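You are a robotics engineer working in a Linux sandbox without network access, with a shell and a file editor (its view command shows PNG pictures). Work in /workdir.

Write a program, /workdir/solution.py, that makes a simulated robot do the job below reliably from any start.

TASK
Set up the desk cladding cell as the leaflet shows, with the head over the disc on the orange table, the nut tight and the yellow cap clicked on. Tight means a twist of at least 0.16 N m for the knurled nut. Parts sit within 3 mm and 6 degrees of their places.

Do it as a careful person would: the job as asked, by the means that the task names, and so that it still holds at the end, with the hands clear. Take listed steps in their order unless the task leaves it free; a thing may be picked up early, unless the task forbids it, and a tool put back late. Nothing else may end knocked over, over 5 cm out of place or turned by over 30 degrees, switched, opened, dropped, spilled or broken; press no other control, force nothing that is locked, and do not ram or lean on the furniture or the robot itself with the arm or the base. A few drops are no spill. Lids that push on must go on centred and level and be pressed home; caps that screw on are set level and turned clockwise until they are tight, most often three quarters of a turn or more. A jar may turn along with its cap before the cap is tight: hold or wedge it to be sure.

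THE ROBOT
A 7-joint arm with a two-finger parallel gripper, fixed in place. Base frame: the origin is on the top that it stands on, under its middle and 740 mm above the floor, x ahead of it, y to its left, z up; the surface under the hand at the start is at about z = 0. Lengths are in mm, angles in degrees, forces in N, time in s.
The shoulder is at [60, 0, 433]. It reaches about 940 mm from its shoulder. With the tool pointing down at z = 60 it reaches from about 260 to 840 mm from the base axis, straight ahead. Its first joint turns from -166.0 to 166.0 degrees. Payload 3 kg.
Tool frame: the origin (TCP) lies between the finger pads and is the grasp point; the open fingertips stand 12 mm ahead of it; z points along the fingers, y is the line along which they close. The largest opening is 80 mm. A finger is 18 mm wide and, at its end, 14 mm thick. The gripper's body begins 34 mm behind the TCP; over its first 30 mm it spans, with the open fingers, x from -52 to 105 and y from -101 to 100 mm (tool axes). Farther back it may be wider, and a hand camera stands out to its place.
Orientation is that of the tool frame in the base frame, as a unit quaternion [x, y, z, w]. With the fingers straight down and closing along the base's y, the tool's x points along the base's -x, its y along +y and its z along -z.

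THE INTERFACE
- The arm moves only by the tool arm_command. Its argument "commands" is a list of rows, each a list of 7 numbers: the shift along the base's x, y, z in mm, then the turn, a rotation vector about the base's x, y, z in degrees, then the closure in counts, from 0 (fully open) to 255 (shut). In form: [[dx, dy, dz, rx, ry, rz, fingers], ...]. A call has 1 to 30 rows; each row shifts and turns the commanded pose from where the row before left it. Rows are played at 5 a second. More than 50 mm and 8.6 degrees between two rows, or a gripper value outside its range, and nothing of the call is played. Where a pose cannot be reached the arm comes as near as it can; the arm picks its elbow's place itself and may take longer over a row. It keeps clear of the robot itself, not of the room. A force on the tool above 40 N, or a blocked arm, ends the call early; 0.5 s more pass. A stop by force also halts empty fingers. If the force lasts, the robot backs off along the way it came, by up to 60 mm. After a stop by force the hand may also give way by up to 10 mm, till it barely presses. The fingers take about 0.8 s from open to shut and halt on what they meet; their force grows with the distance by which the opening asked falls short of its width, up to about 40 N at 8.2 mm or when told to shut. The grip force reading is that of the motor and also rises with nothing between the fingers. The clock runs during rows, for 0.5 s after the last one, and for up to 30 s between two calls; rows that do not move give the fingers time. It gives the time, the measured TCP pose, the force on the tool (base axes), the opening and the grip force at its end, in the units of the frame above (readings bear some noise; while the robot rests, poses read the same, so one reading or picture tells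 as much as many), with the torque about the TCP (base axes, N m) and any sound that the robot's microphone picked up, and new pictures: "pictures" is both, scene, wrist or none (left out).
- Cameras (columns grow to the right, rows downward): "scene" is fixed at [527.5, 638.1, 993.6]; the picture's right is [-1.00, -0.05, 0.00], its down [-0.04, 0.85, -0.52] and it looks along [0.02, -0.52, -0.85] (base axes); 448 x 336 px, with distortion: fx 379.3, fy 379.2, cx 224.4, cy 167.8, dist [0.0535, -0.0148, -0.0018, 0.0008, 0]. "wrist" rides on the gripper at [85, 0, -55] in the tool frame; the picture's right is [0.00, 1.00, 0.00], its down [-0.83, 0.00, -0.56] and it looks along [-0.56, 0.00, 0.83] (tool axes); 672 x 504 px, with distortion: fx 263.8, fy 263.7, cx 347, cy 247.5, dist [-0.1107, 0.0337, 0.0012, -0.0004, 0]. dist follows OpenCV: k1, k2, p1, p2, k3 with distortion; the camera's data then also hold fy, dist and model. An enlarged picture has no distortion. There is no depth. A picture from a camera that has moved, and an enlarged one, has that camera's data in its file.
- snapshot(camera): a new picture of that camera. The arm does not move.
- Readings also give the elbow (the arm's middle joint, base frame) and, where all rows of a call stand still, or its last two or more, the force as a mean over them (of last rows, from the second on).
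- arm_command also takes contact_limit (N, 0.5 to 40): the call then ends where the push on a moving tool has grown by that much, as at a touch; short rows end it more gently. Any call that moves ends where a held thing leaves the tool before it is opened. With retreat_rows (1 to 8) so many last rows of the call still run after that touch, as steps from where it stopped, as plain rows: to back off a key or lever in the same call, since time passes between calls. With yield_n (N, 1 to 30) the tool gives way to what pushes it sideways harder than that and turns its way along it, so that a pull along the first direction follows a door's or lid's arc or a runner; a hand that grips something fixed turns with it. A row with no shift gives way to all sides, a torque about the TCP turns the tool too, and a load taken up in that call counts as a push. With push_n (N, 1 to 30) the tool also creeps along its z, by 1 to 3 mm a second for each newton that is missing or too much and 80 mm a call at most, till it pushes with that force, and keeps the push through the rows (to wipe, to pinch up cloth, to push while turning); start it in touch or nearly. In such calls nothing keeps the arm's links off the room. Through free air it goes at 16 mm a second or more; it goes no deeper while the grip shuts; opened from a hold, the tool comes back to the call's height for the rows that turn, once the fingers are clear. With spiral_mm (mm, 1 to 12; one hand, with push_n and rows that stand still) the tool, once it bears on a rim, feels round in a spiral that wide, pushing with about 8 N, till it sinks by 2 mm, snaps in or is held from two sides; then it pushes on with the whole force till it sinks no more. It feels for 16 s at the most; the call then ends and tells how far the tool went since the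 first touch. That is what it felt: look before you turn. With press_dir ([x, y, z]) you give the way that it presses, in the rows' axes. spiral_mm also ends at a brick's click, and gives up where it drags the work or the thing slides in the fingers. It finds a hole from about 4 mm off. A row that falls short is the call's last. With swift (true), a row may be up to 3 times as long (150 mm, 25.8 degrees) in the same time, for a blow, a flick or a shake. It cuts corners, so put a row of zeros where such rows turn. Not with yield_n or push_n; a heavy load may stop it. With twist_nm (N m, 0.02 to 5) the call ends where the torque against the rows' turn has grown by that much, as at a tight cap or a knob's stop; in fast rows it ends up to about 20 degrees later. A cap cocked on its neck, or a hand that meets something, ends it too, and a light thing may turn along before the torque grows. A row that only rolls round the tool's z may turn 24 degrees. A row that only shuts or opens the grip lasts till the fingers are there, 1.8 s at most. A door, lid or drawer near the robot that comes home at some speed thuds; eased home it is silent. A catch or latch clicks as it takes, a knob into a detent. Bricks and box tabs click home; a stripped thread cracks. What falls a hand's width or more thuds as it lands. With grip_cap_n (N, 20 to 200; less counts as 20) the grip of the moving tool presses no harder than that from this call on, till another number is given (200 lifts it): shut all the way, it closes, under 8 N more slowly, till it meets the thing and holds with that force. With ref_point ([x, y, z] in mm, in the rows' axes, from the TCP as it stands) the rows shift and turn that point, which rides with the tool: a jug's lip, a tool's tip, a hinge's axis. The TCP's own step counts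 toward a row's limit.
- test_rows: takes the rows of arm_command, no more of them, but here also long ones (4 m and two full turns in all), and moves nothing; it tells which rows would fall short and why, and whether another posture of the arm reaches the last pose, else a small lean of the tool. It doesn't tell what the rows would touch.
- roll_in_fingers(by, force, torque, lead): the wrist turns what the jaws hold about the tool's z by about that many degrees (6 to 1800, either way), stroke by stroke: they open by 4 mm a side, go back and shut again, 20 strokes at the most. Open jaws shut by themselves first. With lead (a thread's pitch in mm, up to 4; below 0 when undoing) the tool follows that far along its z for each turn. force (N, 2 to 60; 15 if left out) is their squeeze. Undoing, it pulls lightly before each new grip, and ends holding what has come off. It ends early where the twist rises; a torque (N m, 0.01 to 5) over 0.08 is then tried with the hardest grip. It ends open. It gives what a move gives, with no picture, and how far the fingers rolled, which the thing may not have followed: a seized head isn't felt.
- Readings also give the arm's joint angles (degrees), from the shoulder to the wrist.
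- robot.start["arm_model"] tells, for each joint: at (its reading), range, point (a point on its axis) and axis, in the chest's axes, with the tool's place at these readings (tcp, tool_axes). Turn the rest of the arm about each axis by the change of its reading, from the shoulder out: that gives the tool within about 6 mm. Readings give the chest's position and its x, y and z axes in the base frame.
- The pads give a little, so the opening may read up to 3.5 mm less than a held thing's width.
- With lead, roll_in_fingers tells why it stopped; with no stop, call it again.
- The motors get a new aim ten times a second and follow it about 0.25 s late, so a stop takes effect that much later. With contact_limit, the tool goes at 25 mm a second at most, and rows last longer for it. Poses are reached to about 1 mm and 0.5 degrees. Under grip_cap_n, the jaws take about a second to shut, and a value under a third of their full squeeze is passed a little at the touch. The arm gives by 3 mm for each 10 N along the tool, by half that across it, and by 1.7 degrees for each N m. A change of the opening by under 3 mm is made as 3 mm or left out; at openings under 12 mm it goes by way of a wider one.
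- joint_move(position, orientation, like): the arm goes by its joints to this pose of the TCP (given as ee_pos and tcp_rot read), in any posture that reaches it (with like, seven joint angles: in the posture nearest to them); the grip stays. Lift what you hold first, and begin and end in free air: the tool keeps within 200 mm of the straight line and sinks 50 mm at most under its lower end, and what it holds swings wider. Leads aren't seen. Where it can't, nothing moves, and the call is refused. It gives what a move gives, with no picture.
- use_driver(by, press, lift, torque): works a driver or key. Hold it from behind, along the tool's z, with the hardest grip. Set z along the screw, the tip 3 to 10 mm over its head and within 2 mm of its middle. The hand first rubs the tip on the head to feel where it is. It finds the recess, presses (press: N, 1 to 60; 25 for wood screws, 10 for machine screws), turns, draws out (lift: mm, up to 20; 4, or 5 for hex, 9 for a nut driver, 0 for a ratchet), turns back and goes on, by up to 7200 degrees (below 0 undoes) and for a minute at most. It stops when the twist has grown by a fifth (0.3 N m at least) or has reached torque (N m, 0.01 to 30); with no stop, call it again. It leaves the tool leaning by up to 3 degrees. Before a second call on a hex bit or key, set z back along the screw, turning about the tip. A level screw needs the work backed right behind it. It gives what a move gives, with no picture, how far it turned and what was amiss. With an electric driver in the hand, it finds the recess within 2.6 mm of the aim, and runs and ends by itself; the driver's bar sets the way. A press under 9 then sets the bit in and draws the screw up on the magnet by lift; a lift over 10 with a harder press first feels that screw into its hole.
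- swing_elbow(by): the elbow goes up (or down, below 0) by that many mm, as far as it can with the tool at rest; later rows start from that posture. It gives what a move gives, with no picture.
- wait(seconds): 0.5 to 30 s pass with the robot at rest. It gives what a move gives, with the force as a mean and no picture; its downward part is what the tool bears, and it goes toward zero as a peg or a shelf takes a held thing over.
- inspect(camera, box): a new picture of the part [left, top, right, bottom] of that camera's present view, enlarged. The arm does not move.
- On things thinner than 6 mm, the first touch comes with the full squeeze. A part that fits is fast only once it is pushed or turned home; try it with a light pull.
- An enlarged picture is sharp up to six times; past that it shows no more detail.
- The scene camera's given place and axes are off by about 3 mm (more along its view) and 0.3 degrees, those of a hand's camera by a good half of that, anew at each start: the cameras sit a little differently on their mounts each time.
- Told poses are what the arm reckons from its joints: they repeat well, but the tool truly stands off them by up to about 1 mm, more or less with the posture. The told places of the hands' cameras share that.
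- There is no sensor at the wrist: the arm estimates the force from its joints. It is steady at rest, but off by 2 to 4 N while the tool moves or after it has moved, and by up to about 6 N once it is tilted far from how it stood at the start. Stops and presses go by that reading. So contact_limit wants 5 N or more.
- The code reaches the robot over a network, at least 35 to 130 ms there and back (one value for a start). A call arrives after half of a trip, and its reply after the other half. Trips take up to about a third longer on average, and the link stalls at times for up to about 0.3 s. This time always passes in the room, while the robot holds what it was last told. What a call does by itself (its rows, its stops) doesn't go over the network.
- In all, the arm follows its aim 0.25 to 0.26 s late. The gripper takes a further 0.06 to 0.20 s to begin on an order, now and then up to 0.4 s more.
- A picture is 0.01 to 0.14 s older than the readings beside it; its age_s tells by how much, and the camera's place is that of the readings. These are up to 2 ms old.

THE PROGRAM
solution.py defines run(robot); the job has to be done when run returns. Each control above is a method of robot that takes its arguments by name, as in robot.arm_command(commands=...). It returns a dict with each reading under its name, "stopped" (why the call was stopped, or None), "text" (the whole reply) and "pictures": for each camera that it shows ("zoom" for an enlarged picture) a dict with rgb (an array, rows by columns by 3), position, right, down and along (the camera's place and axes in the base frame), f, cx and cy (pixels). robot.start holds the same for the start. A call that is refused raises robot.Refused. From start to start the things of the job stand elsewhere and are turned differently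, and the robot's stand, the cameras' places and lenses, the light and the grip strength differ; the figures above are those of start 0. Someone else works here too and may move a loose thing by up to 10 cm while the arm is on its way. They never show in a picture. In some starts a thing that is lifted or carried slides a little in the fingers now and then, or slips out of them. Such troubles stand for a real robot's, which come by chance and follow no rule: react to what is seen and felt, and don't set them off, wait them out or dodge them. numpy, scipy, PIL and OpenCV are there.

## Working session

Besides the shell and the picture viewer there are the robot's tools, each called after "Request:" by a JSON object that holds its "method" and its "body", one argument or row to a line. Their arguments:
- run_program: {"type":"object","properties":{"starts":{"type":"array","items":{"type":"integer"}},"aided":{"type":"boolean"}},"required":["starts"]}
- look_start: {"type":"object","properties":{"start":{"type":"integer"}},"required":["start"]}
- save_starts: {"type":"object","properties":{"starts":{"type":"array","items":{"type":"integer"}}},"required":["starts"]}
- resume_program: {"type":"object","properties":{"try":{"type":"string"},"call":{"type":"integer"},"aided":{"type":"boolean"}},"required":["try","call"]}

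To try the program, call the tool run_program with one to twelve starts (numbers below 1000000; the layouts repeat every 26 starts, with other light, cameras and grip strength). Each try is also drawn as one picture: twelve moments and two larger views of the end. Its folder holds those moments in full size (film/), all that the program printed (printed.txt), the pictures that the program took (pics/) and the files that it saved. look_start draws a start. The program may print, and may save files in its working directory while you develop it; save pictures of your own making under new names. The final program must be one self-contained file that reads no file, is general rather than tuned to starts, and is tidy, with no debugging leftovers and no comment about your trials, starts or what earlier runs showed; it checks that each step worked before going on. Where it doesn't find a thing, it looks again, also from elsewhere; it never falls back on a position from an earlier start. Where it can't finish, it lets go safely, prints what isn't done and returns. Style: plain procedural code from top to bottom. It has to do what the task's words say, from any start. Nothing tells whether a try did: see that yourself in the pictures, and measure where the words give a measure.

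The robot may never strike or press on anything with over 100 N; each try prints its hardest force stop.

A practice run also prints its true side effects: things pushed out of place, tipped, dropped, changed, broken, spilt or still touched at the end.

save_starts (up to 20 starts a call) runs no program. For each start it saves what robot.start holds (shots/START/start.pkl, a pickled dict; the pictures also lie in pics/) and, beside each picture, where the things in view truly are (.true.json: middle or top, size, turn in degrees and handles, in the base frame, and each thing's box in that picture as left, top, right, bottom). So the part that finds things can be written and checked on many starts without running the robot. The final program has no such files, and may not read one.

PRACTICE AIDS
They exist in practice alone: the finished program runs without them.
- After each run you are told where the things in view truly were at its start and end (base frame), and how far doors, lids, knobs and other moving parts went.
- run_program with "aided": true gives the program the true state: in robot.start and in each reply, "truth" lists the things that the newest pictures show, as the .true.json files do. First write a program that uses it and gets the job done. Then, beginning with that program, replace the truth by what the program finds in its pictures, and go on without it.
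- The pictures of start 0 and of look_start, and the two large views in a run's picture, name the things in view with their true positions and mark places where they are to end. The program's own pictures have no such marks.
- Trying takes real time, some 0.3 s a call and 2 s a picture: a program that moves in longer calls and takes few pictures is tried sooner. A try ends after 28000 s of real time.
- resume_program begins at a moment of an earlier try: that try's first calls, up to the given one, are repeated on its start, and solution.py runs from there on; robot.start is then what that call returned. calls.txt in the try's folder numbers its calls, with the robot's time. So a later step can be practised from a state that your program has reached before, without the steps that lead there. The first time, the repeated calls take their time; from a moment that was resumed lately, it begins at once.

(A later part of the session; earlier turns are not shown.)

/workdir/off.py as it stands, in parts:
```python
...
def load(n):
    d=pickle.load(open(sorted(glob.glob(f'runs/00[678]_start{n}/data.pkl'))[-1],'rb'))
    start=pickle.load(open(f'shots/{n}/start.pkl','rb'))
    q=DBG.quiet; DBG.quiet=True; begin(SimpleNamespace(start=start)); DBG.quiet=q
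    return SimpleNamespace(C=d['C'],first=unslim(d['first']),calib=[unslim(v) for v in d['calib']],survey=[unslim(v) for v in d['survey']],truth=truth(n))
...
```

Request:
{"method": "run_program", "body": {
  "starts": [26,28,29,33,35,37,38,45],
  "aided": true
}}

```text
start 26: the program ran to its end; ended at 157 s after 97 calls; force stops 0; side effects: none; picture: runs/023_start26/film.png
truly, at the start (base frame, mm): workpiece disc middle [571.0, 160.0, 9.0], turned 64.0 degrees; small die block middle [788.0, 310.0, 12.0], turned 57.0 degrees; height collar middle [670.0, -109.0, 11.0], turned 56.0 degrees; head arm middle [667.0, 284.0, 11.0], turned 40.0 degrees; powder nozzle middle [588.0, -25.0, 43.0], turned -173.0 degrees; head body middle [483.0, 335.0, 24.0], turned 131.0 degrees; lens barrel middle [663.0, 83.0, 26.0], turned -135.0 degrees; green screen panel middle [277.0, -182.0, 69.0], turned -45.0 degrees; green screen panel middle [238.0, -222.0, 69.0], turned -45.0 degrees; green screen panel middle [317.0, -143.0, 69.0], turned -45.0 degrees; gold spatter guard middle [356.0, -103.0, 32.0], turned -45.0 degrees; knurled nut middle [580.0, 247.0, 8.0], turned -36.0 degrees; yellow dust cap middle [367.0, 295.0, 8.0], turned 176.0 degrees
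truly, at the end (base frame, mm): workpiece disc middle [540.0, 130.0, 25.0], turned 125.0 degrees; small die block middle [788.0, 310.0, 12.0], turned 57.0 degrees; height collar middle [670.0, -109.0, 11.0], turned 56.0 degrees; head arm middle [667.0, 284.0, 11.0], turned 40.0 degrees; powder nozzle middle [588.0, -25.0, 43.0], turned -173.0 degrees; head body middle [483.0, 335.0, 24.0], turned 131.0 degrees; lens barrel middle [663.0, 83.0, 26.0], turned -135.0 degrees; green screen panel middle [277.0, -182.0, 69.0], turned -45.0 degrees; green screen panel middle [238.0, -222.0, 69.0], turned -45.0 degrees; green screen panel middle [317.0, -143.0, 69.0], turned -45.0 degrees; gold spatter guard middle [356.0, -103.0, 32.0], turned -45.0 degrees; knurled nut middle [580.0, 247.0, 8.0], turned -36.0 degrees; yellow dust cap middle [367.0, 295.0, 8.0], turned 176.0 degrees
Gave up: the disc is nowhere to be seen
Not done: ['disc', 'block', 'collar', 'arm', 'nut', 'nozzle', 'body', 'lens', 'cap']

start 28: the program ran to its end; ended at 158 s after 106 calls; force stops 0; side effects: none; picture: runs/023_start28/film.png
truly, at the start (base frame, mm): workpiece disc middle [402.0, -166.0, 9.0], turned -6.0 degrees; small die block middle [574.0, -287.0, 12.0], turned 97.0 degrees; height collar middle [693.0, -389.0, 11.0], turned -151.0 degrees; head arm middle [692.0, -130.0, 11.0], turned 156.0 degrees; powder nozzle middle [498.0, -250.0, 43.0], turned 4.0 degrees; head body middle [565.0, -487.0, 24.0], turned -104.0 degrees; lens barrel middle [437.0, -319.0, 22.0], turned -7.0 degrees; green screen panel middle [-33.0, -325.0, 69.0], turned -90.0 degrees; green screen panel middle [-89.0, -325.0, 69.0], turned -90.0 degrees; green screen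 panel middle [23.0, -325.0, 69.0], turned -90.0 degrees; gold spatter guard middle [79.0, -325.0, 32.0], turned -90.0 degrees; knurled nut middle [648.0, -251.0, 8.0], turned 144.0 degrees; yellow dust cap middle [550.0, -158.0, 8.0], turned 143.0 degrees
truly, at the end (base frame, mm): workpiece disc middle [379.0, -190.0, 14.0], turned 55.0 degrees; small die block middle [574.0, -287.0, 12.0], turned 97.0 degrees; height collar middle [693.0, -389.0, 11.0], turned -151.0 degrees; head arm middle [692.0, -130.0, 11.0], turned 156.0 degrees; powder nozzle middle [498.0, -250.0, 43.0], turned 4.0 degrees; head body middle [565.0, -487.0, 24.0], turned -104.0 degrees; lens barrel middle [437.0, -319.0, 22.0], turned -7.0 degrees; green screen panel middle [-33.0, -325.0, 69.0], turned -90.0 degrees; green screen panel middle [-89.0, -325.0, 69.0], turned -90.0 degrees; green screen panel middle [23.0, -325.0, 69.0], turned -90.0 degrees; gold spatter guard middle [79.0, -325.0, 32.0], turned -90.0 degrees; knurled nut middle [648.0, -251.0, 8.0], turned 144.0 degrees; yellow dust cap middle [550.0, -158.0, 8.0], turned 143.0 degrees
Gave up: the disc is nowhere to be seen
Not done: ['disc', 'block', 'collar', 'arm', 'nut', 'nozzle', 'body', 'lens', 'cap']

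start 29: the program ran to its end; ended at 569 s after 242 calls; force stops 0; side effects: none; picture: runs/023_start29/film.png
truly, at the start (base frame, mm): workpiece disc middle [555.0, -174.0, 9.0], turned -176.0 degrees; small die block middle [667.0, -84.0, 12.0], turned -57.0 degrees; height collar middle [731.0, -162.0, 11.0], turned -32.0 degrees; head arm middle [428.0, -120.0, 11.0], turned -93.0 degrees; powder nozzle middle [539.0, -283.0, 43.0], turned -115.0 degrees; head body middle [328.0, -430.0, 24.0], turned 70.0 degrees; lens barrel middle [867.0, -267.0, 22.0], turned -162.0 degrees; green screen panel middle [117.0, -275.0, 69.0], turned -90.0 degrees; green screen panel middle [61.0, -275.0, 69.0], turned -90.0 degrees; green screen panel middle [173.0, -275.0, 69.0], turned -90.0 degrees; gold spatter guard middle [229.0, -275.0, 32.0], turned -90.0 degrees; knurled nut middle [717.0, -251.0, 8.0], turned -90.0 degrees; yellow dust cap middle [653.0, -233.0, 8.0], turned 71.0 degrees
truly, at the end (base frame, mm): workpiece disc middle [438.0, -238.0, 47.0], turned 109.0 degrees; small die block middle [358.0, -239.0, 50.0], turned 180.0 degrees; height collar middle [595.0, -206.0, 17.0], turned 88.0 degrees; head arm middle [428.0, -120.0, 11.0], turned -93.0 degrees; powder nozzle middle [539.0, -283.0, 43.0], turned -115.0 degrees; head body middle [328.0, -430.0, 24.0], turned 70.0 degrees; lens barrel middle [867.0, -267.0, 22.0], turned -162.0 degrees; green screen panel middle [117.0, -275.0, 69.0], turned -90.0 degrees; green screen panel middle [61.0, -275.0, 69.0], turned -90.0 degrees; green screen panel middle [173.0, -275.0, 69.0], turned -90.0 degrees; gold spatter guard middle [229.0, -275.0, 32.0], turned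 -90.0 degrees; knurled nut middle [717.0, -251.0, 8.0], turned -90.0 degrees; yellow dust cap middle [653.0, -233.0, 8.0], turned 71.0 degrees
Gave up: the collar could not be put in its place
Not done: ['collar', 'arm', 'nut', 'nozzle', 'body', 'lens', 'cap']

start 33: the program ran to its end; ended at 150 s after 99 calls; force stops 0; side effects: none; picture: runs/023_start33/film.png
truly, at the start (base frame, mm): workpiece disc middle [395.0, 308.0, 9.0], turned -160.0 degrees; small die block middle [285.0, 51.0, 12.0], turned -67.0 degrees; height collar middle [271.0, 240.0, 11.0], turned 69.0 degrees; head arm middle [39.0, 431.0, 11.0], turned -105.0 degrees; powder nozzle middle [120.0, 273.0, 43.0], turned -131.0 degrees; head body middle [406.0, 138.0, 24.0], turned 43.0 degrees; lens barrel middle [369.0, 467.0, 22.0], turned 67.0 degrees; green screen panel middle [833.0, 325.0, 69.0], turned 90.0 degrees; green screen panel middle [889.0, 325.0, 69.0], turned 90.0 degrees; green screen panel middle [777.0, 325.0, 69.0], turned 90.0 degrees; gold spatter guard middle [721.0, 325.0, 32.0], turned 90.0 degrees; knurled nut middle [194.0, 307.0, 8.0], turned -24.0 degrees
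truly, at the end (base frame, mm): workpiece disc middle [419.0, 304.0, 22.0], turned -148.0 degrees; small die block middle [285.0, 51.0, 12.0], turned -67.0 degrees; height collar middle [271.0, 240.0, 11.0], turned 69.0 degrees; head arm middle [39.0, 431.0, 11.0], turned -105.0 degrees; powder nozzle middle [120.0, 273.0, 43.0], turned -131.0 degrees; head body middle [406.0, 138.0, 24.0], turned 43.0 degrees; lens barrel middle [369.0, 467.0, 22.0], turned 67.0 degrees; green screen panel middle [833.0, 325.0, 69.0], turned 90.0 degrees; green screen panel middle [889.0, 325.0, 69.0], turned 90.0 degrees; green screen panel middle [777.0, 325.0, 69.0], turned 90.0 degrees; gold spatter guard middle [721.0, 325.0, 32.0], turned 90.0 degrees; knurled nut middle [194.0, 307.0, 8.0], turned -24.0 degrees
Gave up: the disc is nowhere to be seen
Not done: ['disc', 'block', 'collar', 'arm', 'nut', 'nozzle', 'body', 'lens', 'cap']

start 35: the program ran to its end; ended at 490 s after 282 calls; force stops 1, the hardest at 40 N; side effects: none; picture: runs/023_start35/film.png
truly, at the start (base frame, mm): workpiece disc middle [247.0, 453.0, 9.0], turned -1.0 degrees; small die block middle [71.0, 638.0, 12.0], turned 1.0 degrees; height collar middle [414.0, 254.0, 11.0], turned -125.0 degrees; head arm middle [300.0, 765.0, 11.0], turned 132.0 degrees; powder nozzle middle [146.0, 407.0, 43.0], turned -18.0 degrees; head body middle [426.0, 547.0, 24.0], turned 28.0 degrees; lens barrel middle [141.0, 642.0, 22.0], turned -53.0 degrees; green screen panel middle [275.0, 17.0, 69.0], turned 0.0 degrees; green screen panel middle [275.0, -39.0, 69.0], turned 0.0 degrees; green screen panel middle [275.0, 73.0, 69.0], turned 0.0 degrees; gold spatter guard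 middle [275.0, 129.0, 32.0], turned 0.0 degrees; knurled nut middle [196.0, 571.0, 8.0], turned -72.0 degrees; yellow dust cap middle [107.0, 401.0, 8.0], turned -48.0 degrees; leaflet middle [581.0, 572.0, 133.0], turned -91.0 degrees
truly, at the end (base frame, mm): workpiece disc middle [238.0, 338.0, 47.0], turned -90.0 degrees; small die block middle [238.0, 258.0, 50.0], turned 90.0 degrees; height collar middle [318.0, 338.0, 111.0], turned 122.0 degrees; head arm middle [276.0, 463.0, 19.0], turned 63.0 degrees; powder nozzle middle [146.0, 407.0, 43.0], turned -18.0 degrees; head body middle [426.0, 547.0, 24.0], turned 28.0 degrees; lens barrel middle [141.0, 642.0, 22.0], turned -53.0 degrees; green screen panel middle [275.0, 17.0, 69.0], turned 0.0 degrees; green screen panel middle [275.0, -39.0, 69.0], turned 0.0 degrees; green screen panel middle [275.0, 73.0, 69.0], turned 0.0 degrees; gold spatter guard middle [275.0, 129.0, 32.0], turned 0.0 degrees; knurled nut middle [19.0, 510.0, 8.0], turned 149.0 degrees; yellow dust cap middle [107.0, 401.0, 8.0], turned -48.0 degrees
Gave up: the arm is nowhere to be seen
Not done: ['arm', 'nut', 'nozzle', 'body', 'lens', 'cap']

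start 37: the program ran to its end; ended at 179 s after 109 calls; force stops 0; side effects: none; picture: runs/023_start37/film.png
truly, at the start (base frame, mm): workpiece disc middle [750.0, 309.0, 9.0], turned -146.0 degrees; small die block middle [420.0, 329.0, 12.0], turned -114.0 degrees; height collar middle [553.0, -98.0, 11.0], turned 15.0 degrees; head arm middle [628.0, 151.0, 11.0], turned -28.0 degrees; powder nozzle middle [738.0, 51.0, 43.0], turned -19.0 degrees; head body middle [528.0, 92.0, 24.0], turned -33.0 degrees; lens barrel middle [778.0, 181.0, 22.0], turned -77.0 degrees; green screen panel middle [207.0, -253.0, 69.0], turned -45.0 degrees; green screen panel middle [167.0, -293.0, 69.0], turned -45.0 degrees; green screen panel middle [246.0, -213.0, 69.0], turned -45.0 degrees; gold spatter guard middle [286.0, -174.0, 32.0], turned -45.0 degrees; knurled nut middle [548.0, 174.0, 8.0], turned 14.0 degrees; yellow dust cap middle [432.0, 251.0, 8.0], turned -21.0 degrees
truly, at the end (base frame, mm): workpiece disc middle [501.0, 50.0, 20.0], turned 166.0 degrees; small die block middle [420.0, 329.0, 12.0], turned -114.0 degrees; height collar middle [553.0, -98.0, 11.0], turned 15.0 degrees; head arm middle [628.0, 151.0, 11.0], turned -28.0 degrees; powder nozzle middle [738.0, 51.0, 43.0], turned -19.0 degrees; head body middle [528.0, 93.0, 24.0], turned -33.0 degrees; lens barrel middle [778.0, 181.0, 22.0], turned -77.0 degrees; green screen panel middle [207.0, -253.0, 69.0], turned -45.0 degrees; green screen panel middle [167.0, -293.0, 69.0], turned -45.0 degrees; green screen panel middle [246.0, -213.0, 69.0], turned -45.0 degrees; gold spatter guard middle [286.0, -174.0, 32.0], turned -45.0 degrees; knurled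 nut middle [548.0, 174.0, 8.0], turned 14.0 degrees; yellow dust cap middle [432.0, 251.0, 8.0], turned -21.0 degrees
Gave up: the disc is nowhere to be seen
Not done: ['disc', 'block', 'collar', 'arm', 'nut', 'nozzle', 'body', 'lens', 'cap']

start 38: the program ran to its end; ended at 779 s after 427 calls; force stops 0; side effects: none; picture: runs/023_start38/film.png
truly, at the start (base frame, mm): workpiece disc middle [402.0, 328.0, 9.0], turned 147.0 degrees; small die block middle [589.0, 442.0, 12.0], turned 34.0 degrees; height collar middle [611.0, 2.0, 11.0], turned 18.0 degrees; head arm middle [703.0, 297.0, 11.0], turned -44.0 degrees; powder nozzle middle [737.0, 154.0, 43.0], turned 131.0 degrees; head body middle [688.0, 497.0, 24.0], turned 110.0 degrees; lens barrel middle [564.0, 190.0, 22.0], turned -102.0 degrees; green screen panel middle [277.0, -112.0, 69.0], turned -45.0 degrees; green screen panel middle [238.0, -151.0, 69.0], turned -45.0 degrees; green screen panel middle [317.0, -72.0, 69.0], turned -45.0 degrees; gold spatter guard middle [356.0, -32.0, 32.0], turned -45.0 degrees; knurled nut middle [785.0, 369.0, 8.0], turned 98.0 degrees; yellow dust cap middle [560.0, 325.0, 8.0], turned -160.0 degrees
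truly, at the end (base frame, mm): workpiece disc middle [478.0, 142.0, 47.0], turned -49.0 degrees; small die block middle [421.0, 86.0, 50.0], turned 45.0 degrees; height collar middle [534.0, 85.0, 111.0], turned -4.0 degrees; head arm middle [507.0, 114.0, 132.0], turned -136.0 degrees; powder nozzle middle [479.0, 142.0, 111.0], turned 129.0 degrees; head body middle [479.0, 142.0, 168.0], turned 75.0 degrees; lens barrel middle [479.0, 143.0, 204.0], turned -116.0 degrees; green screen panel middle [277.0, -112.0, 69.0], turned -45.0 degrees; green screen panel middle [238.0, -151.0, 69.0], turned -45.0 degrees; green screen panel middle [317.0, -72.0, 69.0], turned -45.0 degrees; gold spatter guard middle [356.0, -32.0, 32.0], turned -45.0 degrees; knurled nut middle [535.0, 85.0, 152.0], turned -61.0 degrees; yellow dust cap middle [479.0, 143.0, 226.0], turned -23.0 degrees
Not done: []

start 45: the program ran to its end; ended at 420 s after 210 calls; force stops 1, the hardest at 40 N; side effects: none; picture: runs/023_start45/film.png
truly, at the start (base frame, mm): workpiece disc middle [420.0, 580.0, 9.0], turned -30.0 degrees; small die block middle [283.0, 306.0, 12.0], turned -112.0 degrees; height collar middle [76.0, 309.0, 11.0], turned 97.0 degrees; head arm middle [282.0, 480.0, 11.0], turned -10.0 degrees; powder nozzle middle [476.0, 336.0, 43.0], turned 1.0 degrees; head body middle [193.0, 339.0, 24.0], turned -61.0 degrees; lens barrel middle [111.0, 400.0, 22.0], turned -65.0 degrees; green screen panel middle [325.0, -133.0, 69.0], turned 0.0 degrees; green screen panel middle [325.0, -189.0, 69.0], turned 0.0 degrees; green screen panel middle [325.0, -77.0, 69.0], turned 0.0 degrees; gold spatter guard middle [325.0, -21.0, 32.0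], turned 0.0 degrees; knurled nut middle [160.0, 597.0, 8.0], turned 151.0 degrees; yellow dust cap middle [494.0, 352.0, 8.0], turned -131.0 degrees; leaflet middle [624.0, 440.0, 133.0], turned -90.0 degrees
truly, at the end (base frame, mm): workpiece disc middle [288.0, 188.0, 47.0], turned -157.0 degrees; small die block middle [288.0, 109.0, 56.0], turned 92.0 degrees; height collar middle [76.0, 309.0, 11.0], turned 97.0 degrees; head arm middle [282.0, 480.0, 11.0], turned -10.0 degrees; powder nozzle middle [476.0, 336.0, 43.0], turned 1.0 degrees; head body middle [193.0, 339.0, 24.0], turned -61.0 degrees; lens barrel middle [111.0, 400.0, 22.0], turned -65.0 degrees; green screen panel middle [325.0, -133.0, 69.0], turned 0.0 degrees; green screen panel middle [325.0, -189.0, 69.0], turned 0.0 degrees; green screen panel middle [325.0, -77.0, 69.0], turned 0.0 degrees; gold spatter guard middle [325.0, -21.0, 32.0], turned 0.0 degrees; knurled nut middle [160.0, 597.0, 8.0], turned 151.0 degrees; yellow dust cap middle [494.0, 352.0, 8.0], turned -131.0 degrees
Gave up: the block could not be put in its place
Not done: ['block', 'collar', 'arm', 'nut', 'nozzle', 'body', 'lens', 'cap']
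```

```bash
cd /workdir; for s in 26 28 29 33 35 37 38 45; do python3 lg.py 023_start$s 'FORCED|TROUBLE|found|phantom|push|stopover|at seat|seated' | awk '$1>48 || /==/' | grep -v "slipped in" | cut -c1-150; done
```

```text
== 023_start26
52 found cap [367.16 294.73 7.96] 0 0.8 139.79 guess 0.5 TRUE-EST [-0.2 0.3 0.] tilt 0/0.0
52 found nut [579.6 247.08 7.5] 0 0.62 131.91 guess 0.62 TRUE-EST [0.4 -0.1 0.5] tilt 0/0.1
52 found lens [662.58 82.26 22.33] 0 0.6 157.94 guess 0.6 TRUE-EST [0.4 0.7 3.7] tilt 0/0.1
52 found disc [570.84 159.37 8.79] 0 0.63 206.09 guess 0.63 TRUE-EST [0.2 0.6 0.2] tilt 0/0.4
52 found block [787.83 310. 12.] 0 0.66 222.78 guess 0.66 TRUE-EST [0.2 0. 0.] tilt 0/0.2
52 found collar [669.32 -109.31 10.91] 0 0.52 45.23 guess 0.52 TRUE-EST [0.7 0.3 0.1] tilt 0/0.2
76 FORCED DROP disc [525.1 115.3 154.9] cell [-19.97 103.05 154.9] thud
83 at seat disc cell [0.43 0.43 0.33 0.32] [-0.33 -0.18 -2.26] [0.01 -0.15 -0.]
91 phantom disc [475.76 123.02 31.01] 0.4
103 phantom disc [541.13 130.77 9.03] 0.4
129 phantom disc [424.53 -29.41 16.99] 0.36
== 023_start28
61 FORCED DROP disc [339.5 -232.4 109.4] cell [-77.77 89.13 109.4] None
69 at seat disc cell [0.34 0.34 0.32 0.29] [0.34 -0.17 -2.43] [-0.01 0.16 -0.]
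76 phantom disc [381.88 -188.11 8.95] 0.54
85 phantom disc [380.26 -189.41 8.99] 0.53
93 phantom disc [379.16 -188.59 8.99] 0.43
102 phantom disc [380.64 -190.57 9.01] 0.5
110 phantom disc [379.89 -189.19 9.01] 0.5
== 023_start29
65 FORCED DROP disc [555. -174. 105.7] cell [-85.67 155.79 105.7] None
74 found disc [553.93 -173.43 8.9] 0 0.61 53.81 guess 0.68 TRUE-EST [0.1 -0.6 0.1] tilt 0/0.2
104 seated disc 0.77 0.13 TRUE-EST [1.4 -0.5 -0.7] tilt 0/0.1
120 FORCED DROP block [452.5 -219. 177.] cell [-41.06 53.35 176.54] thud
130 found block [607.15 -256.21 11.84] 0 0.71 211.7 guess 0.61 TRUE-EST [0.9 0.2 0.2] tilt 0/0.1
150 TROUBLE the block has slid in the fingers
187 seated block 1.31 0.32 TRUE-EST [0.9 -0.1 0.2] tilt 0/0.3
206 FORCED DROP collar [504.3 -301.1 203.7] cell [41.33 105.23 203.33] thud
211 at seat collar cell [0.28 0.29 0.24 0.26] [-0.23 -0.9 -0.36] [0.26 -0.62 0.01]
224 found collar [450.63 -158.97 33.66] 93 0.57 63.27 guess 0.75 TRUE-EST [137.4 -147. -16.7] tilt 90/92.9
224 push collar [412.3 -166.19 40.71] [508.37 -121.39 40.71] tight [25. 100. 0. 8.53 -1.25 -0.73 0. 12.21] [0. 0.]
262 found collar [240.67 -195.58 16.03] 81 0.5 23.08 guess 0.81 TRUE-EST [347.3 -110.4 1.] tilt 90/80.7
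262 TROUBLE there is no way to take the collar
302 found collar [732.78 -345.34 15.38] 81 0.51 17.95 guess 0.75 TRUE-EST [-144.8 39.3 1.6] tilt 90/81.5
302 TROUBLE there is no way to take the collar
342 found collar [716.37 -338.33 25.19] 91 0.51 26.02 guess 0.66 TRUE-EST [-128.4 32.3 -8.2] tilt 90/90.8
342 TROUBLE there is no way to take the collar
382 found collar [472.81 -158.95 37.57] 92 0.56 64.22 guess 0.71 TRUE-EST [115.2 -147.1 -20.6] tilt 90/92.3
382 plan collar to None stopover cost 8.16 0.05 0.0 grip [0. 0. 19.] leans [2 0] askew [0 0] drop 0.0
396 TROUBLE the collar lies a little differently
398 plan collar to None stopover cost 8.17 0.05 0.0 grip [0. 0. 14.] leans [2 0] askew [0 0] drop 0.0
403 TROUBLE the collar lies a little differently
405 plan collar to None stopover cost 8.17 0.04 0.01 grip [0. 0. 19.] leans [2 0] askew [0 0] drop 0.0
414 TROUBLE the collar lies a little differently
417 push collar [429.13 -169.51 41.] [528.73 -133.25 41.] tight [20. 100. 270. -4.66 -6.38 -3.92 0. 11.16] [0.12 0.05]
452 found collar [447.57 -158.09 22.95] 90 0.52 35.17 guess 0.72 TRUE-EST [140.4 -147.9 -6.] tilt 90/89.7
452 TROUBLE there is no way to take the collar
482 found collar [588.09 -305.58 12.95] 90 0.54 32.66 guess 0.46 TRUE-EST [-0.1 -0.4 4.] tilt 90/90.3
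482 push collar [593.19 -293. 33.27] [602.43 -187.41 33.27] tight [85. 100. 90. -1.71 -26.55 -2.26 78. 16.64] [0.4 0.14]
530 phantom collar [507.93 -170.15 24.96] 0.77
536 phantom collar [594.08 -201.26 16.93] 0.5
548 found collar [508.03 -249.37 27.04] 92 0.52 35.71 guess 0.76 TRUE-EST [87. 43.4 -10.] tilt 90/92.0
548 TROUBLE there is no way to take the collar
== 023_start33
60 FORCED DROP disc [454.4 297.6 132.4] cell [-11.93 96.15 132.4] None
66 at seat disc cell [0.48 0.48 0.44 0.38] [0.28 0.52 -1.06] [-0.13 -0.24 0.]
72 phantom disc [419.29 304.29 9.02] 0.39
77 phantom disc [477.35 246.56 31.] 0.39
86 phantom disc [420.4 303.96 9.05] 0.42
96 phantom disc [417.7 304.12 9.04] 0.4
== 023_start35
50 found cap [106.97 401.49 7.94] 0 0.77 130.06 guess 0.52 TRUE-EST [0. -0.5 0.1] tilt 0/0.0
50 found nut [196.68 571.12 7.52] 0 0.56 89.92 guess 0.56 TRUE-EST [-0.7 -0.1 0.5] tilt 0/0.1
50 found lens [141.35 642.22 21.67] 0 0.61 133.57 guess 0.61 TRUE-EST [-0.4 -0.2 0.3] tilt 0/0.4
50 found disc [247.48 453.61 8.68] 0 0.63 213.14 guess 0.63 TRUE-EST [-0.5 -0.6 0.3] tilt 0/0.2
50 found block [70.88 637.76 11.84] 0 0.58 170.31 guess 0.58 TRUE-EST [0.1 0.2 0.2] tilt 0/0.3
50 found collar [414.44 255.44 10.83] 0 0.53 54.79 guess 0.53 TRUE-EST [-0.4 -1.4 0.2] tilt 0/0.2
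70 FORCED DROP disc [247. 453.5 149.5] cell [-12.64 153.43 149.5] thud
81 found disc [246.37 451.94 8.92] 0 0.64 63.85 guess 0.57 TRUE-EST [-0.4 0.1 0.1] tilt 0/0.1
110 seated disc 0.7 0.23 TRUE-EST [-0.1 -0.5 0.1] tilt 0/0.2
127 FORCED DROP block [217. 355.5 229.] cell [-43.02 55.72 229.3] thud
138 found nut [217.26 529.05 14.11] 89 0.59 55.1 guess 0.75 TRUE-EST [-4.3 88. -6.1] tilt 0/89.4
144 found block [207.29 534.33 11.85] 0 0.66 133.44 guess 0.53 TRUE-EST [-0.3 -0.3 0.2] tilt 0/0.1
144 TROUBLE there is no way to take the nut
182 found nut [213.72 617.46 7.52] 0 0.77 109.51 guess 0.56 TRUE-EST [-0.7 -0.5 0.5] tilt 0/0.0
196 FORCED DROP nut [213.3 617.6 99.3] cell [-45.71 317.83 99.6] None
204 found nut [213.93 616.72 7.53] 0 0.76 105.95 guess 0.75 TRUE-EST [-0.9 0.3 0.5] tilt 0/0.0
273 seated block 0.32 0.38 TRUE-EST [-0.4 -0.1 0.7] tilt 0/0.4
293 FORCED DROP collar [401.4 263.2 87.7] cell [141.31 -37.2 88.01] None
321 seated collar 0.26 0.27 TRUE-EST [-0.4 -0. 0.6] tilt 0/0.3
344 FORCED DROP arm [302.3 391.7 256.4] cell [42.21 91.99 256.34] thud
348 at seat arm cell [0.15 0.21 0.23 0.21] [-6.8 -5.31 13.95] [-0.16 1.22 -0.18]
361 phantom arm [275.39 463.88 10.95] 0.51
373 phantom arm [276.28 464.97 11.06] 0.52
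384 phantom arm [275.39 461.87 11.03] 0.55
399 phantom arm [269.01 466.27 10.96] 0.43
406 phantom arm [275.33 283.88 19.] 0.38
422 phantom arm [286.93 406.89 11.] 0.43
== 023_start37
56 found collar [553.81 -97.62 10.95] 0 0.47 13.65 guess 0.51 TRUE-EST [-0.8 -0.4 0.1] tilt 0/0.2
79 FORCED DROP disc [439. 15.5 198.3] cell [-10.44 71.19 198.3] thud
84 at seat disc cell [0.48 0.48 0.41 0.2] [-0.18 0.06 -1.99] [0.19 0.08 -0.]
92 phantom disc [506.73 55.17 9.04] 0.37
104 phantom disc [503.33 51.9 9.05] 0.55
== 023_start38
69 FORCED DROP disc [425.6 271.6 76.3] cell [-150.94 92.54 76.3] None
80 found disc [418.16 287.66 9.] 0 0.72 89.22 guess 0.74 TRUE-EST [-0.2 -0.7 0.] tilt 0/0.1
110 seated disc 0.92 0.3 TRUE-EST [-1.2 0.4 -0.2] tilt 0/0.3
125 FORCED DROP block [570.7 329.9 96.2] cell [-90.05 236.51 96.32] None
134 found block [585.26 429.11 11.91] 0 0.65 157.7 guess 0.65 TRUE-EST [-0.3 -0.1 0.1] tilt 0/0.1
170 seated block 1.44 0.9 TRUE-EST [0.1 -0. 1.8] tilt 0/0.9
195 FORCED DROP collar [563.9 53. 199.9] cell [101.09 35.87 200.22] thud
201 at seat collar cell [0.24 0.24 0.24 0.24] [0.69 -0.55 -0.89] [-0.05 0.13 0.]
208 found collar [657.17 -41.18 10.99] 0 0.5 30.42 guess 0.61 TRUE-EST [-0.2 0.2 0.] tilt 180/0.2
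242 seated collar 0.56 0.36 TRUE-EST [-0.4 0.1 0.6] tilt 180/0.4
242 plan arm to None stopover cost 9.0 0.0 0.0 grip [0. -57.9 13.] leans [0 0] askew [0 0] drop 0.0
255 TROUBLE the arm is not where it was
264 found arm [671.47 335.07 10.83] 0 0.86 228.21 guess 0.71 TRUE-EST [-0.5 -0.1 0.2] tilt 0/0.1
280 FORCED DROP arm [606.8 225. 162.7] cell [9.55 187.85 162.67] thud
290 found arm [599.64 252.89 10.85] 0 0.8 195.07 guess 0.81 TRUE-EST [-0.6 0.1 0.1] tilt 0/0.1
326 seated arm 0.19 1.62 TRUE-EST [-0.6 0.9 0.2] tilt 2/1.6
326 plan nut to None stopover cost 5.7 0.6 0.59 grip [0. 0. 15.] leans [20 20] askew [0 0] drop 0.0
344 FORCED DROP nut [605.4 416.8 48.3] cell [-127.24 322.32 48.15] None
355 found nut [641.6 398.09 7.54] 0 0.76 107.05 guess 0.74 TRUE-EST [-0.6 -0.1 0.5] tilt 0/0.0
546 seated nut 0.21 0.0 TRUE-EST [0.6 0.3 0.7] tilt 0/0.0
585 seated nozzle 0.95 0.58 TRUE-EST [0.3 0.1 1.] tilt 1/0.6
605 FORCED DROP body [603.2 276.3 202.5] cell [-29.3 222.04 202.75] thud
616 found body [590.28 347.95 20.61] 90 0.74 125.9 guess 0.56 TRUE-EST [-0.3 0. 1.4] tilt 90/89.9
650 seated body 1.23 0.67 TRUE-EST [0.3 0. 1.1] tilt 1/0.7
666 FORCED DROP lens [521.6 166.1 222.1] cell [-8.75 86.47 222.35] None
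673 at seat lens body [0.17 0.33 0.24 0.25] [-0.04 -0.89 13.48] [-1.52 -0.86 -0.13]
680 found lens [629.47 256.77 21.93] 0 0.67 101.12 guess 0.68 TRUE-EST [-0.5 0.2 0.1] tilt 0/0.1
708 seated lens 0.7 1.06 TRUE-EST [-0.1 -0.2 0.9] tilt 1/1.1
723 FORCED DROP cap [499. 187.6 231.9] cell [-39.93 85.61 232.15] thud
728 at seat cap lens [0.12 0.2 0.23 0.22] [6.31 -6.73 -0.19] [0.08 -0.36 0.]
735 found cap [524.8 242.96 7.97] 0 0.85 161.72 guess 0.56 TRUE-EST [-0.8 0. 0.] tilt 0/0.0
774 seated cap 0.0 0.0 TRUE-EST [0.9 0.6 0.7] tilt 1/0.0
== 023_start45
69 FORCED DROP disc [367.8 302.1 186.6] cell [57.1 152.93 186.6] thud
79 found disc [407.6 349.55 22.94] 0 0.7 83.61 guess 0.79 TRUE-EST [0.4 -0.6 0.1] tilt 0/0.2
116 seated disc 0.4 0.57 TRUE-EST [-0.8 -1.6 0.7] tilt 0/0.6
135 FORCED DROP block [300.3 257.8 146.1] cell [-9.98 106.31 146.88] None
146 found block [286.3 298.16 11.89] 0 0.53 62.09 guess 0.58 TRUE-EST [0.7 -2.2 4.1] tilt 11/0.1
152 TROUBLE the block lies a little differently
201 TROUBLE the block does not go in
232 seated block 3.07 0.82 TRUE-EST [-0.6 0.6 1.] tilt 0/0.4
232 TROUBLE the block does not sit right
248 at seat block cell [0.32 0.49 0.46 0.25] [-2.68 1.48 5.18] [-4.51 -2.44 0.44]
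260 found block [249.29 96.81 24.33] 179 0.66 38.77 guess 0.57 TRUE-EST [38.7 12.2 31.7] tilt 10/179.5
260 TROUBLE there is no way to take the block
295 found block [434.23 127.49 30.27] 91 0.53 43.82 guess 0.71 TRUE-EST [-146.2 -18.5 25.7] tilt 10/91.3
295 plan block to None stopover cost 14.86 0.04 0.0 grip [0. 0. 12.] leans [2 0] askew [-1 0] drop 0.0
320 TROUBLE the block lies a little differently
322 plan block to None stopover cost 13.99 0.17 0.0 grip [0. 0. 18.] leans [8 0] askew [-1 0] drop 0.0
328 TROUBLE the block lies a little differently
330 plan block to None stopover cost 14.23 0.17 0.24 grip [0. 0. 18.] leans [7 10] askew [-2 0] drop 0.0
338 TROUBLE the block lies a little differently
340 plan block to None stopover cost 14.39 0.32 0.24 grip [0. 0. 18.] leans [13 10] askew [1 0] drop 0.0
349 TROUBLE the block is not where it was
374 found block [421.45 120.71 34.29] 91 0.52 36.29 guess 0.76 TRUE-EST [-133.5 -11.7 21.7] tilt 10/91.4
374 push block [375.84 116.22 39.38] [478.23 88.78 39.38] tight [345. 100. 0. -12.33 8.96 -1.49 0. 14.01] [0.07 0.02]
402 TROUBLE the block is not where it was
406 at seat block cell [0.33 0.37 0.46 0.43] [-2.02 2.21 4.01] [-1.32 -2.27 1.43]
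406 seated block 5.0 2.99 TRUE-EST [1.2 0.6 2.2] tilt 10/2.6
413 TROUBLE the block lies a little differently
```

```bash
cd /workdir
cat vw.py | head -30; for s in 26 28 33 37 35 45; do echo -n "$s: "; grep -E "view [0-9]+$|phantom|found" runs/023_start$s/log.txt | awk '{ if ($3=="view") v=$4; else if (substr($1,2)+0>60) printf "%s:%s ", v, $3 }'; echo; done
```

```text
from off import *
# usage: vw.py run out scale n1 n2 ... : draws the model over saved views
def load_view(run,k):
    d=pickle.load(open(f'runs/{run}/view{k:03d}.pkl','rb')); v=d['view']; v['rgb']=cv2.imdecode(v['rgb'],1); v=unslim(v)
    S.things=d['things']; S.held=d['held']; S.in_hand=d['in_hand']; S.opening=d['opening']; S.mount_error=d['mount_error']; S.seated={k:Seat(*s) for k,s in d['seated'].items()}
    S.seated={k:next((o for o in list(SEATS.values())+IN_RACK+[IN_TUBE] if o.host==s.host and np.allclose(o.at,s.at)),s) for k,s in S.seated.items()}
    S.tool=getattr(v,'tool',None)
    if S.held: v.in_front[S.held]=SHAPES[S.held],v.tool@S.in_hand; S.things[S.held]=v.tool@S.in_hand
    return v
if __name__=='__main__':
    run=sys.argv[1]; run_begin(run); ims=[]
    for k in sys.argv[2:]:
        v=load_view(run,int(k)); ims.append(draw(v,S.things if '+' not in k else {}))
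    ims+=[ims[0]*0]*(len(ims)%2)
    cv2.imwrite('tmp/m.png',np.vstack([np.hstack(ims[i:i+2]) for i in range(0,len(ims),2)])); print(ims[0].shape)
26: 28:phantom 32:phantom 39:phantom 
28: 26:phantom 29:phantom 32:phantom 35:phantom 38:phantom 
33: 26:phantom 28:phantom 31:phantom 34:phantom 
37: 28:phantom 32:phantom 
35: 26:found 38:found 40:found 43:found 48:found 76:phantom 79:phantom 82:phantom 85:phantom 87:phantom 90:phantom 
45: 24:found 36:found 55:found 58:found 66:found 
```

```bash
cd /workdir && cat off.py | head -40; python3 - <<'E'
import pickle,cv2,numpy as np
def im(r,k): return cv2.imdecode(pickle.load(open(f'runs/{r}/view{k:03d}.pkl','rb'))['view']['rgb'],1)[...,::-1]
L=[im('023_start26',28),im('023_start33',26),im('023_start37',32),im('023_start35',76),im('023_start29',55),im('023_start28',26)]
L=[cv2.resize(i,(504,378),interpolation=cv2.INTER_AREA) for i in L]
cv2.imwrite('tmp/m.png',np.vstack([np.hstack(L[:3]),np.hstack(L[3:])]))
E
```

```text
import glob, json, pickle, time, sys
import sol
from sol import *
NAMES={'workpiece disc':'disc','small die block':'block','height collar':'collar','head arm':'arm','knurled nut':'nut','powder nozzle':'nozzle','head body':'body','lens barrel':'lens','yellow dust cap':'cap','gold spatter guard':'guard','leaflet':'leaflet'}
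DBG.file=sys.stdout; DBG.save=False
def unslim(d):
    v=SimpleNamespace(**d); v.soft=cv2.GaussianBlur(v.rgb.astype(np.float32)+20,(0,0),0.8); v.level=np.percentile(v.soft.mean(2),75); v.mask=None; v.slack=getattr(v,"slack",0); return v
def truth(n):
    out={}
    for cam in 'scene','wrist':
        j=json.load(open(f'shots/{n}/pics/000_{cam}.true.json'))
        for t in (j['things'] if isinstance(j,dict) else j):
            if t['name'] in NAMES: out[NAMES[t['name']]]=t
    return out
def load(n):
    d=pickle.load(open(sorted(glob.glob(f'runs/00[678]_start{n}/data.pkl'))[-1],'rb'))
    start=pickle.load(open(f'shots/{n}/start.pkl','rb'))
    q=DBG.quiet; DBG.quiet=True; begin(SimpleNamespace(start=start)); DBG.quiet=q
    return SimpleNamespace(C=d['C'],first=unslim(d['first']),calib=[unslim(v) for v in d['calib']],survey=[unslim(v) for v in d['survey']],truth=truth(n))
def draw(view,items,scale=1):
    im=cv2.resize(view.rgb[...,::-1].copy(),None,fx=scale,fy=scale,interpolation=cv2.INTER_CUBIC)
    for name,T in items.items():
        if name=='stand': continue
        P,_=edges_in_view(view,name,T)
        for u,v in np.round((project(view,apply(T,P))+.5)*scale-.5).astype(int): im[v,u]=(0,255,0); im[min(v+1,im.shape[0]-1),u]=(255,0,255)
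    return im
STARTS=[0,1,2,3,4,5,7,8,9,10,12,15,17]
def prep(n):
    d=load(n); S.things['cell']=d.C
    r=fit('cell',d.C,d.calib,[20,20,.3,.3,.3,5],12,mount_doubt=2.5); C=r.T; S.mount_error=r.mount_error
    C=pose([*C[:2,3],0],turn(Z,np.degrees(np.arctan2(C[1,0],C[0,0]))))
    for k in 'cell','plate','rack','holder': S.things[k]=C
    for k,T in zip(['guard']+PANELS,RACK_SLOTS): S.things[k]=C@T
    for v in d.survey+[d.first]: v.T=v.told@nudge(S.mount_error)
    d.C=C; return d
def true_pose(name,t):
    R=turn(Z,t['yaw'])@turn(X,t['tilt'])
    return pose(np.array(t['centre'])-R@middle(SHAPES[name]),R)

def run_view(run,k,opening=80):
```

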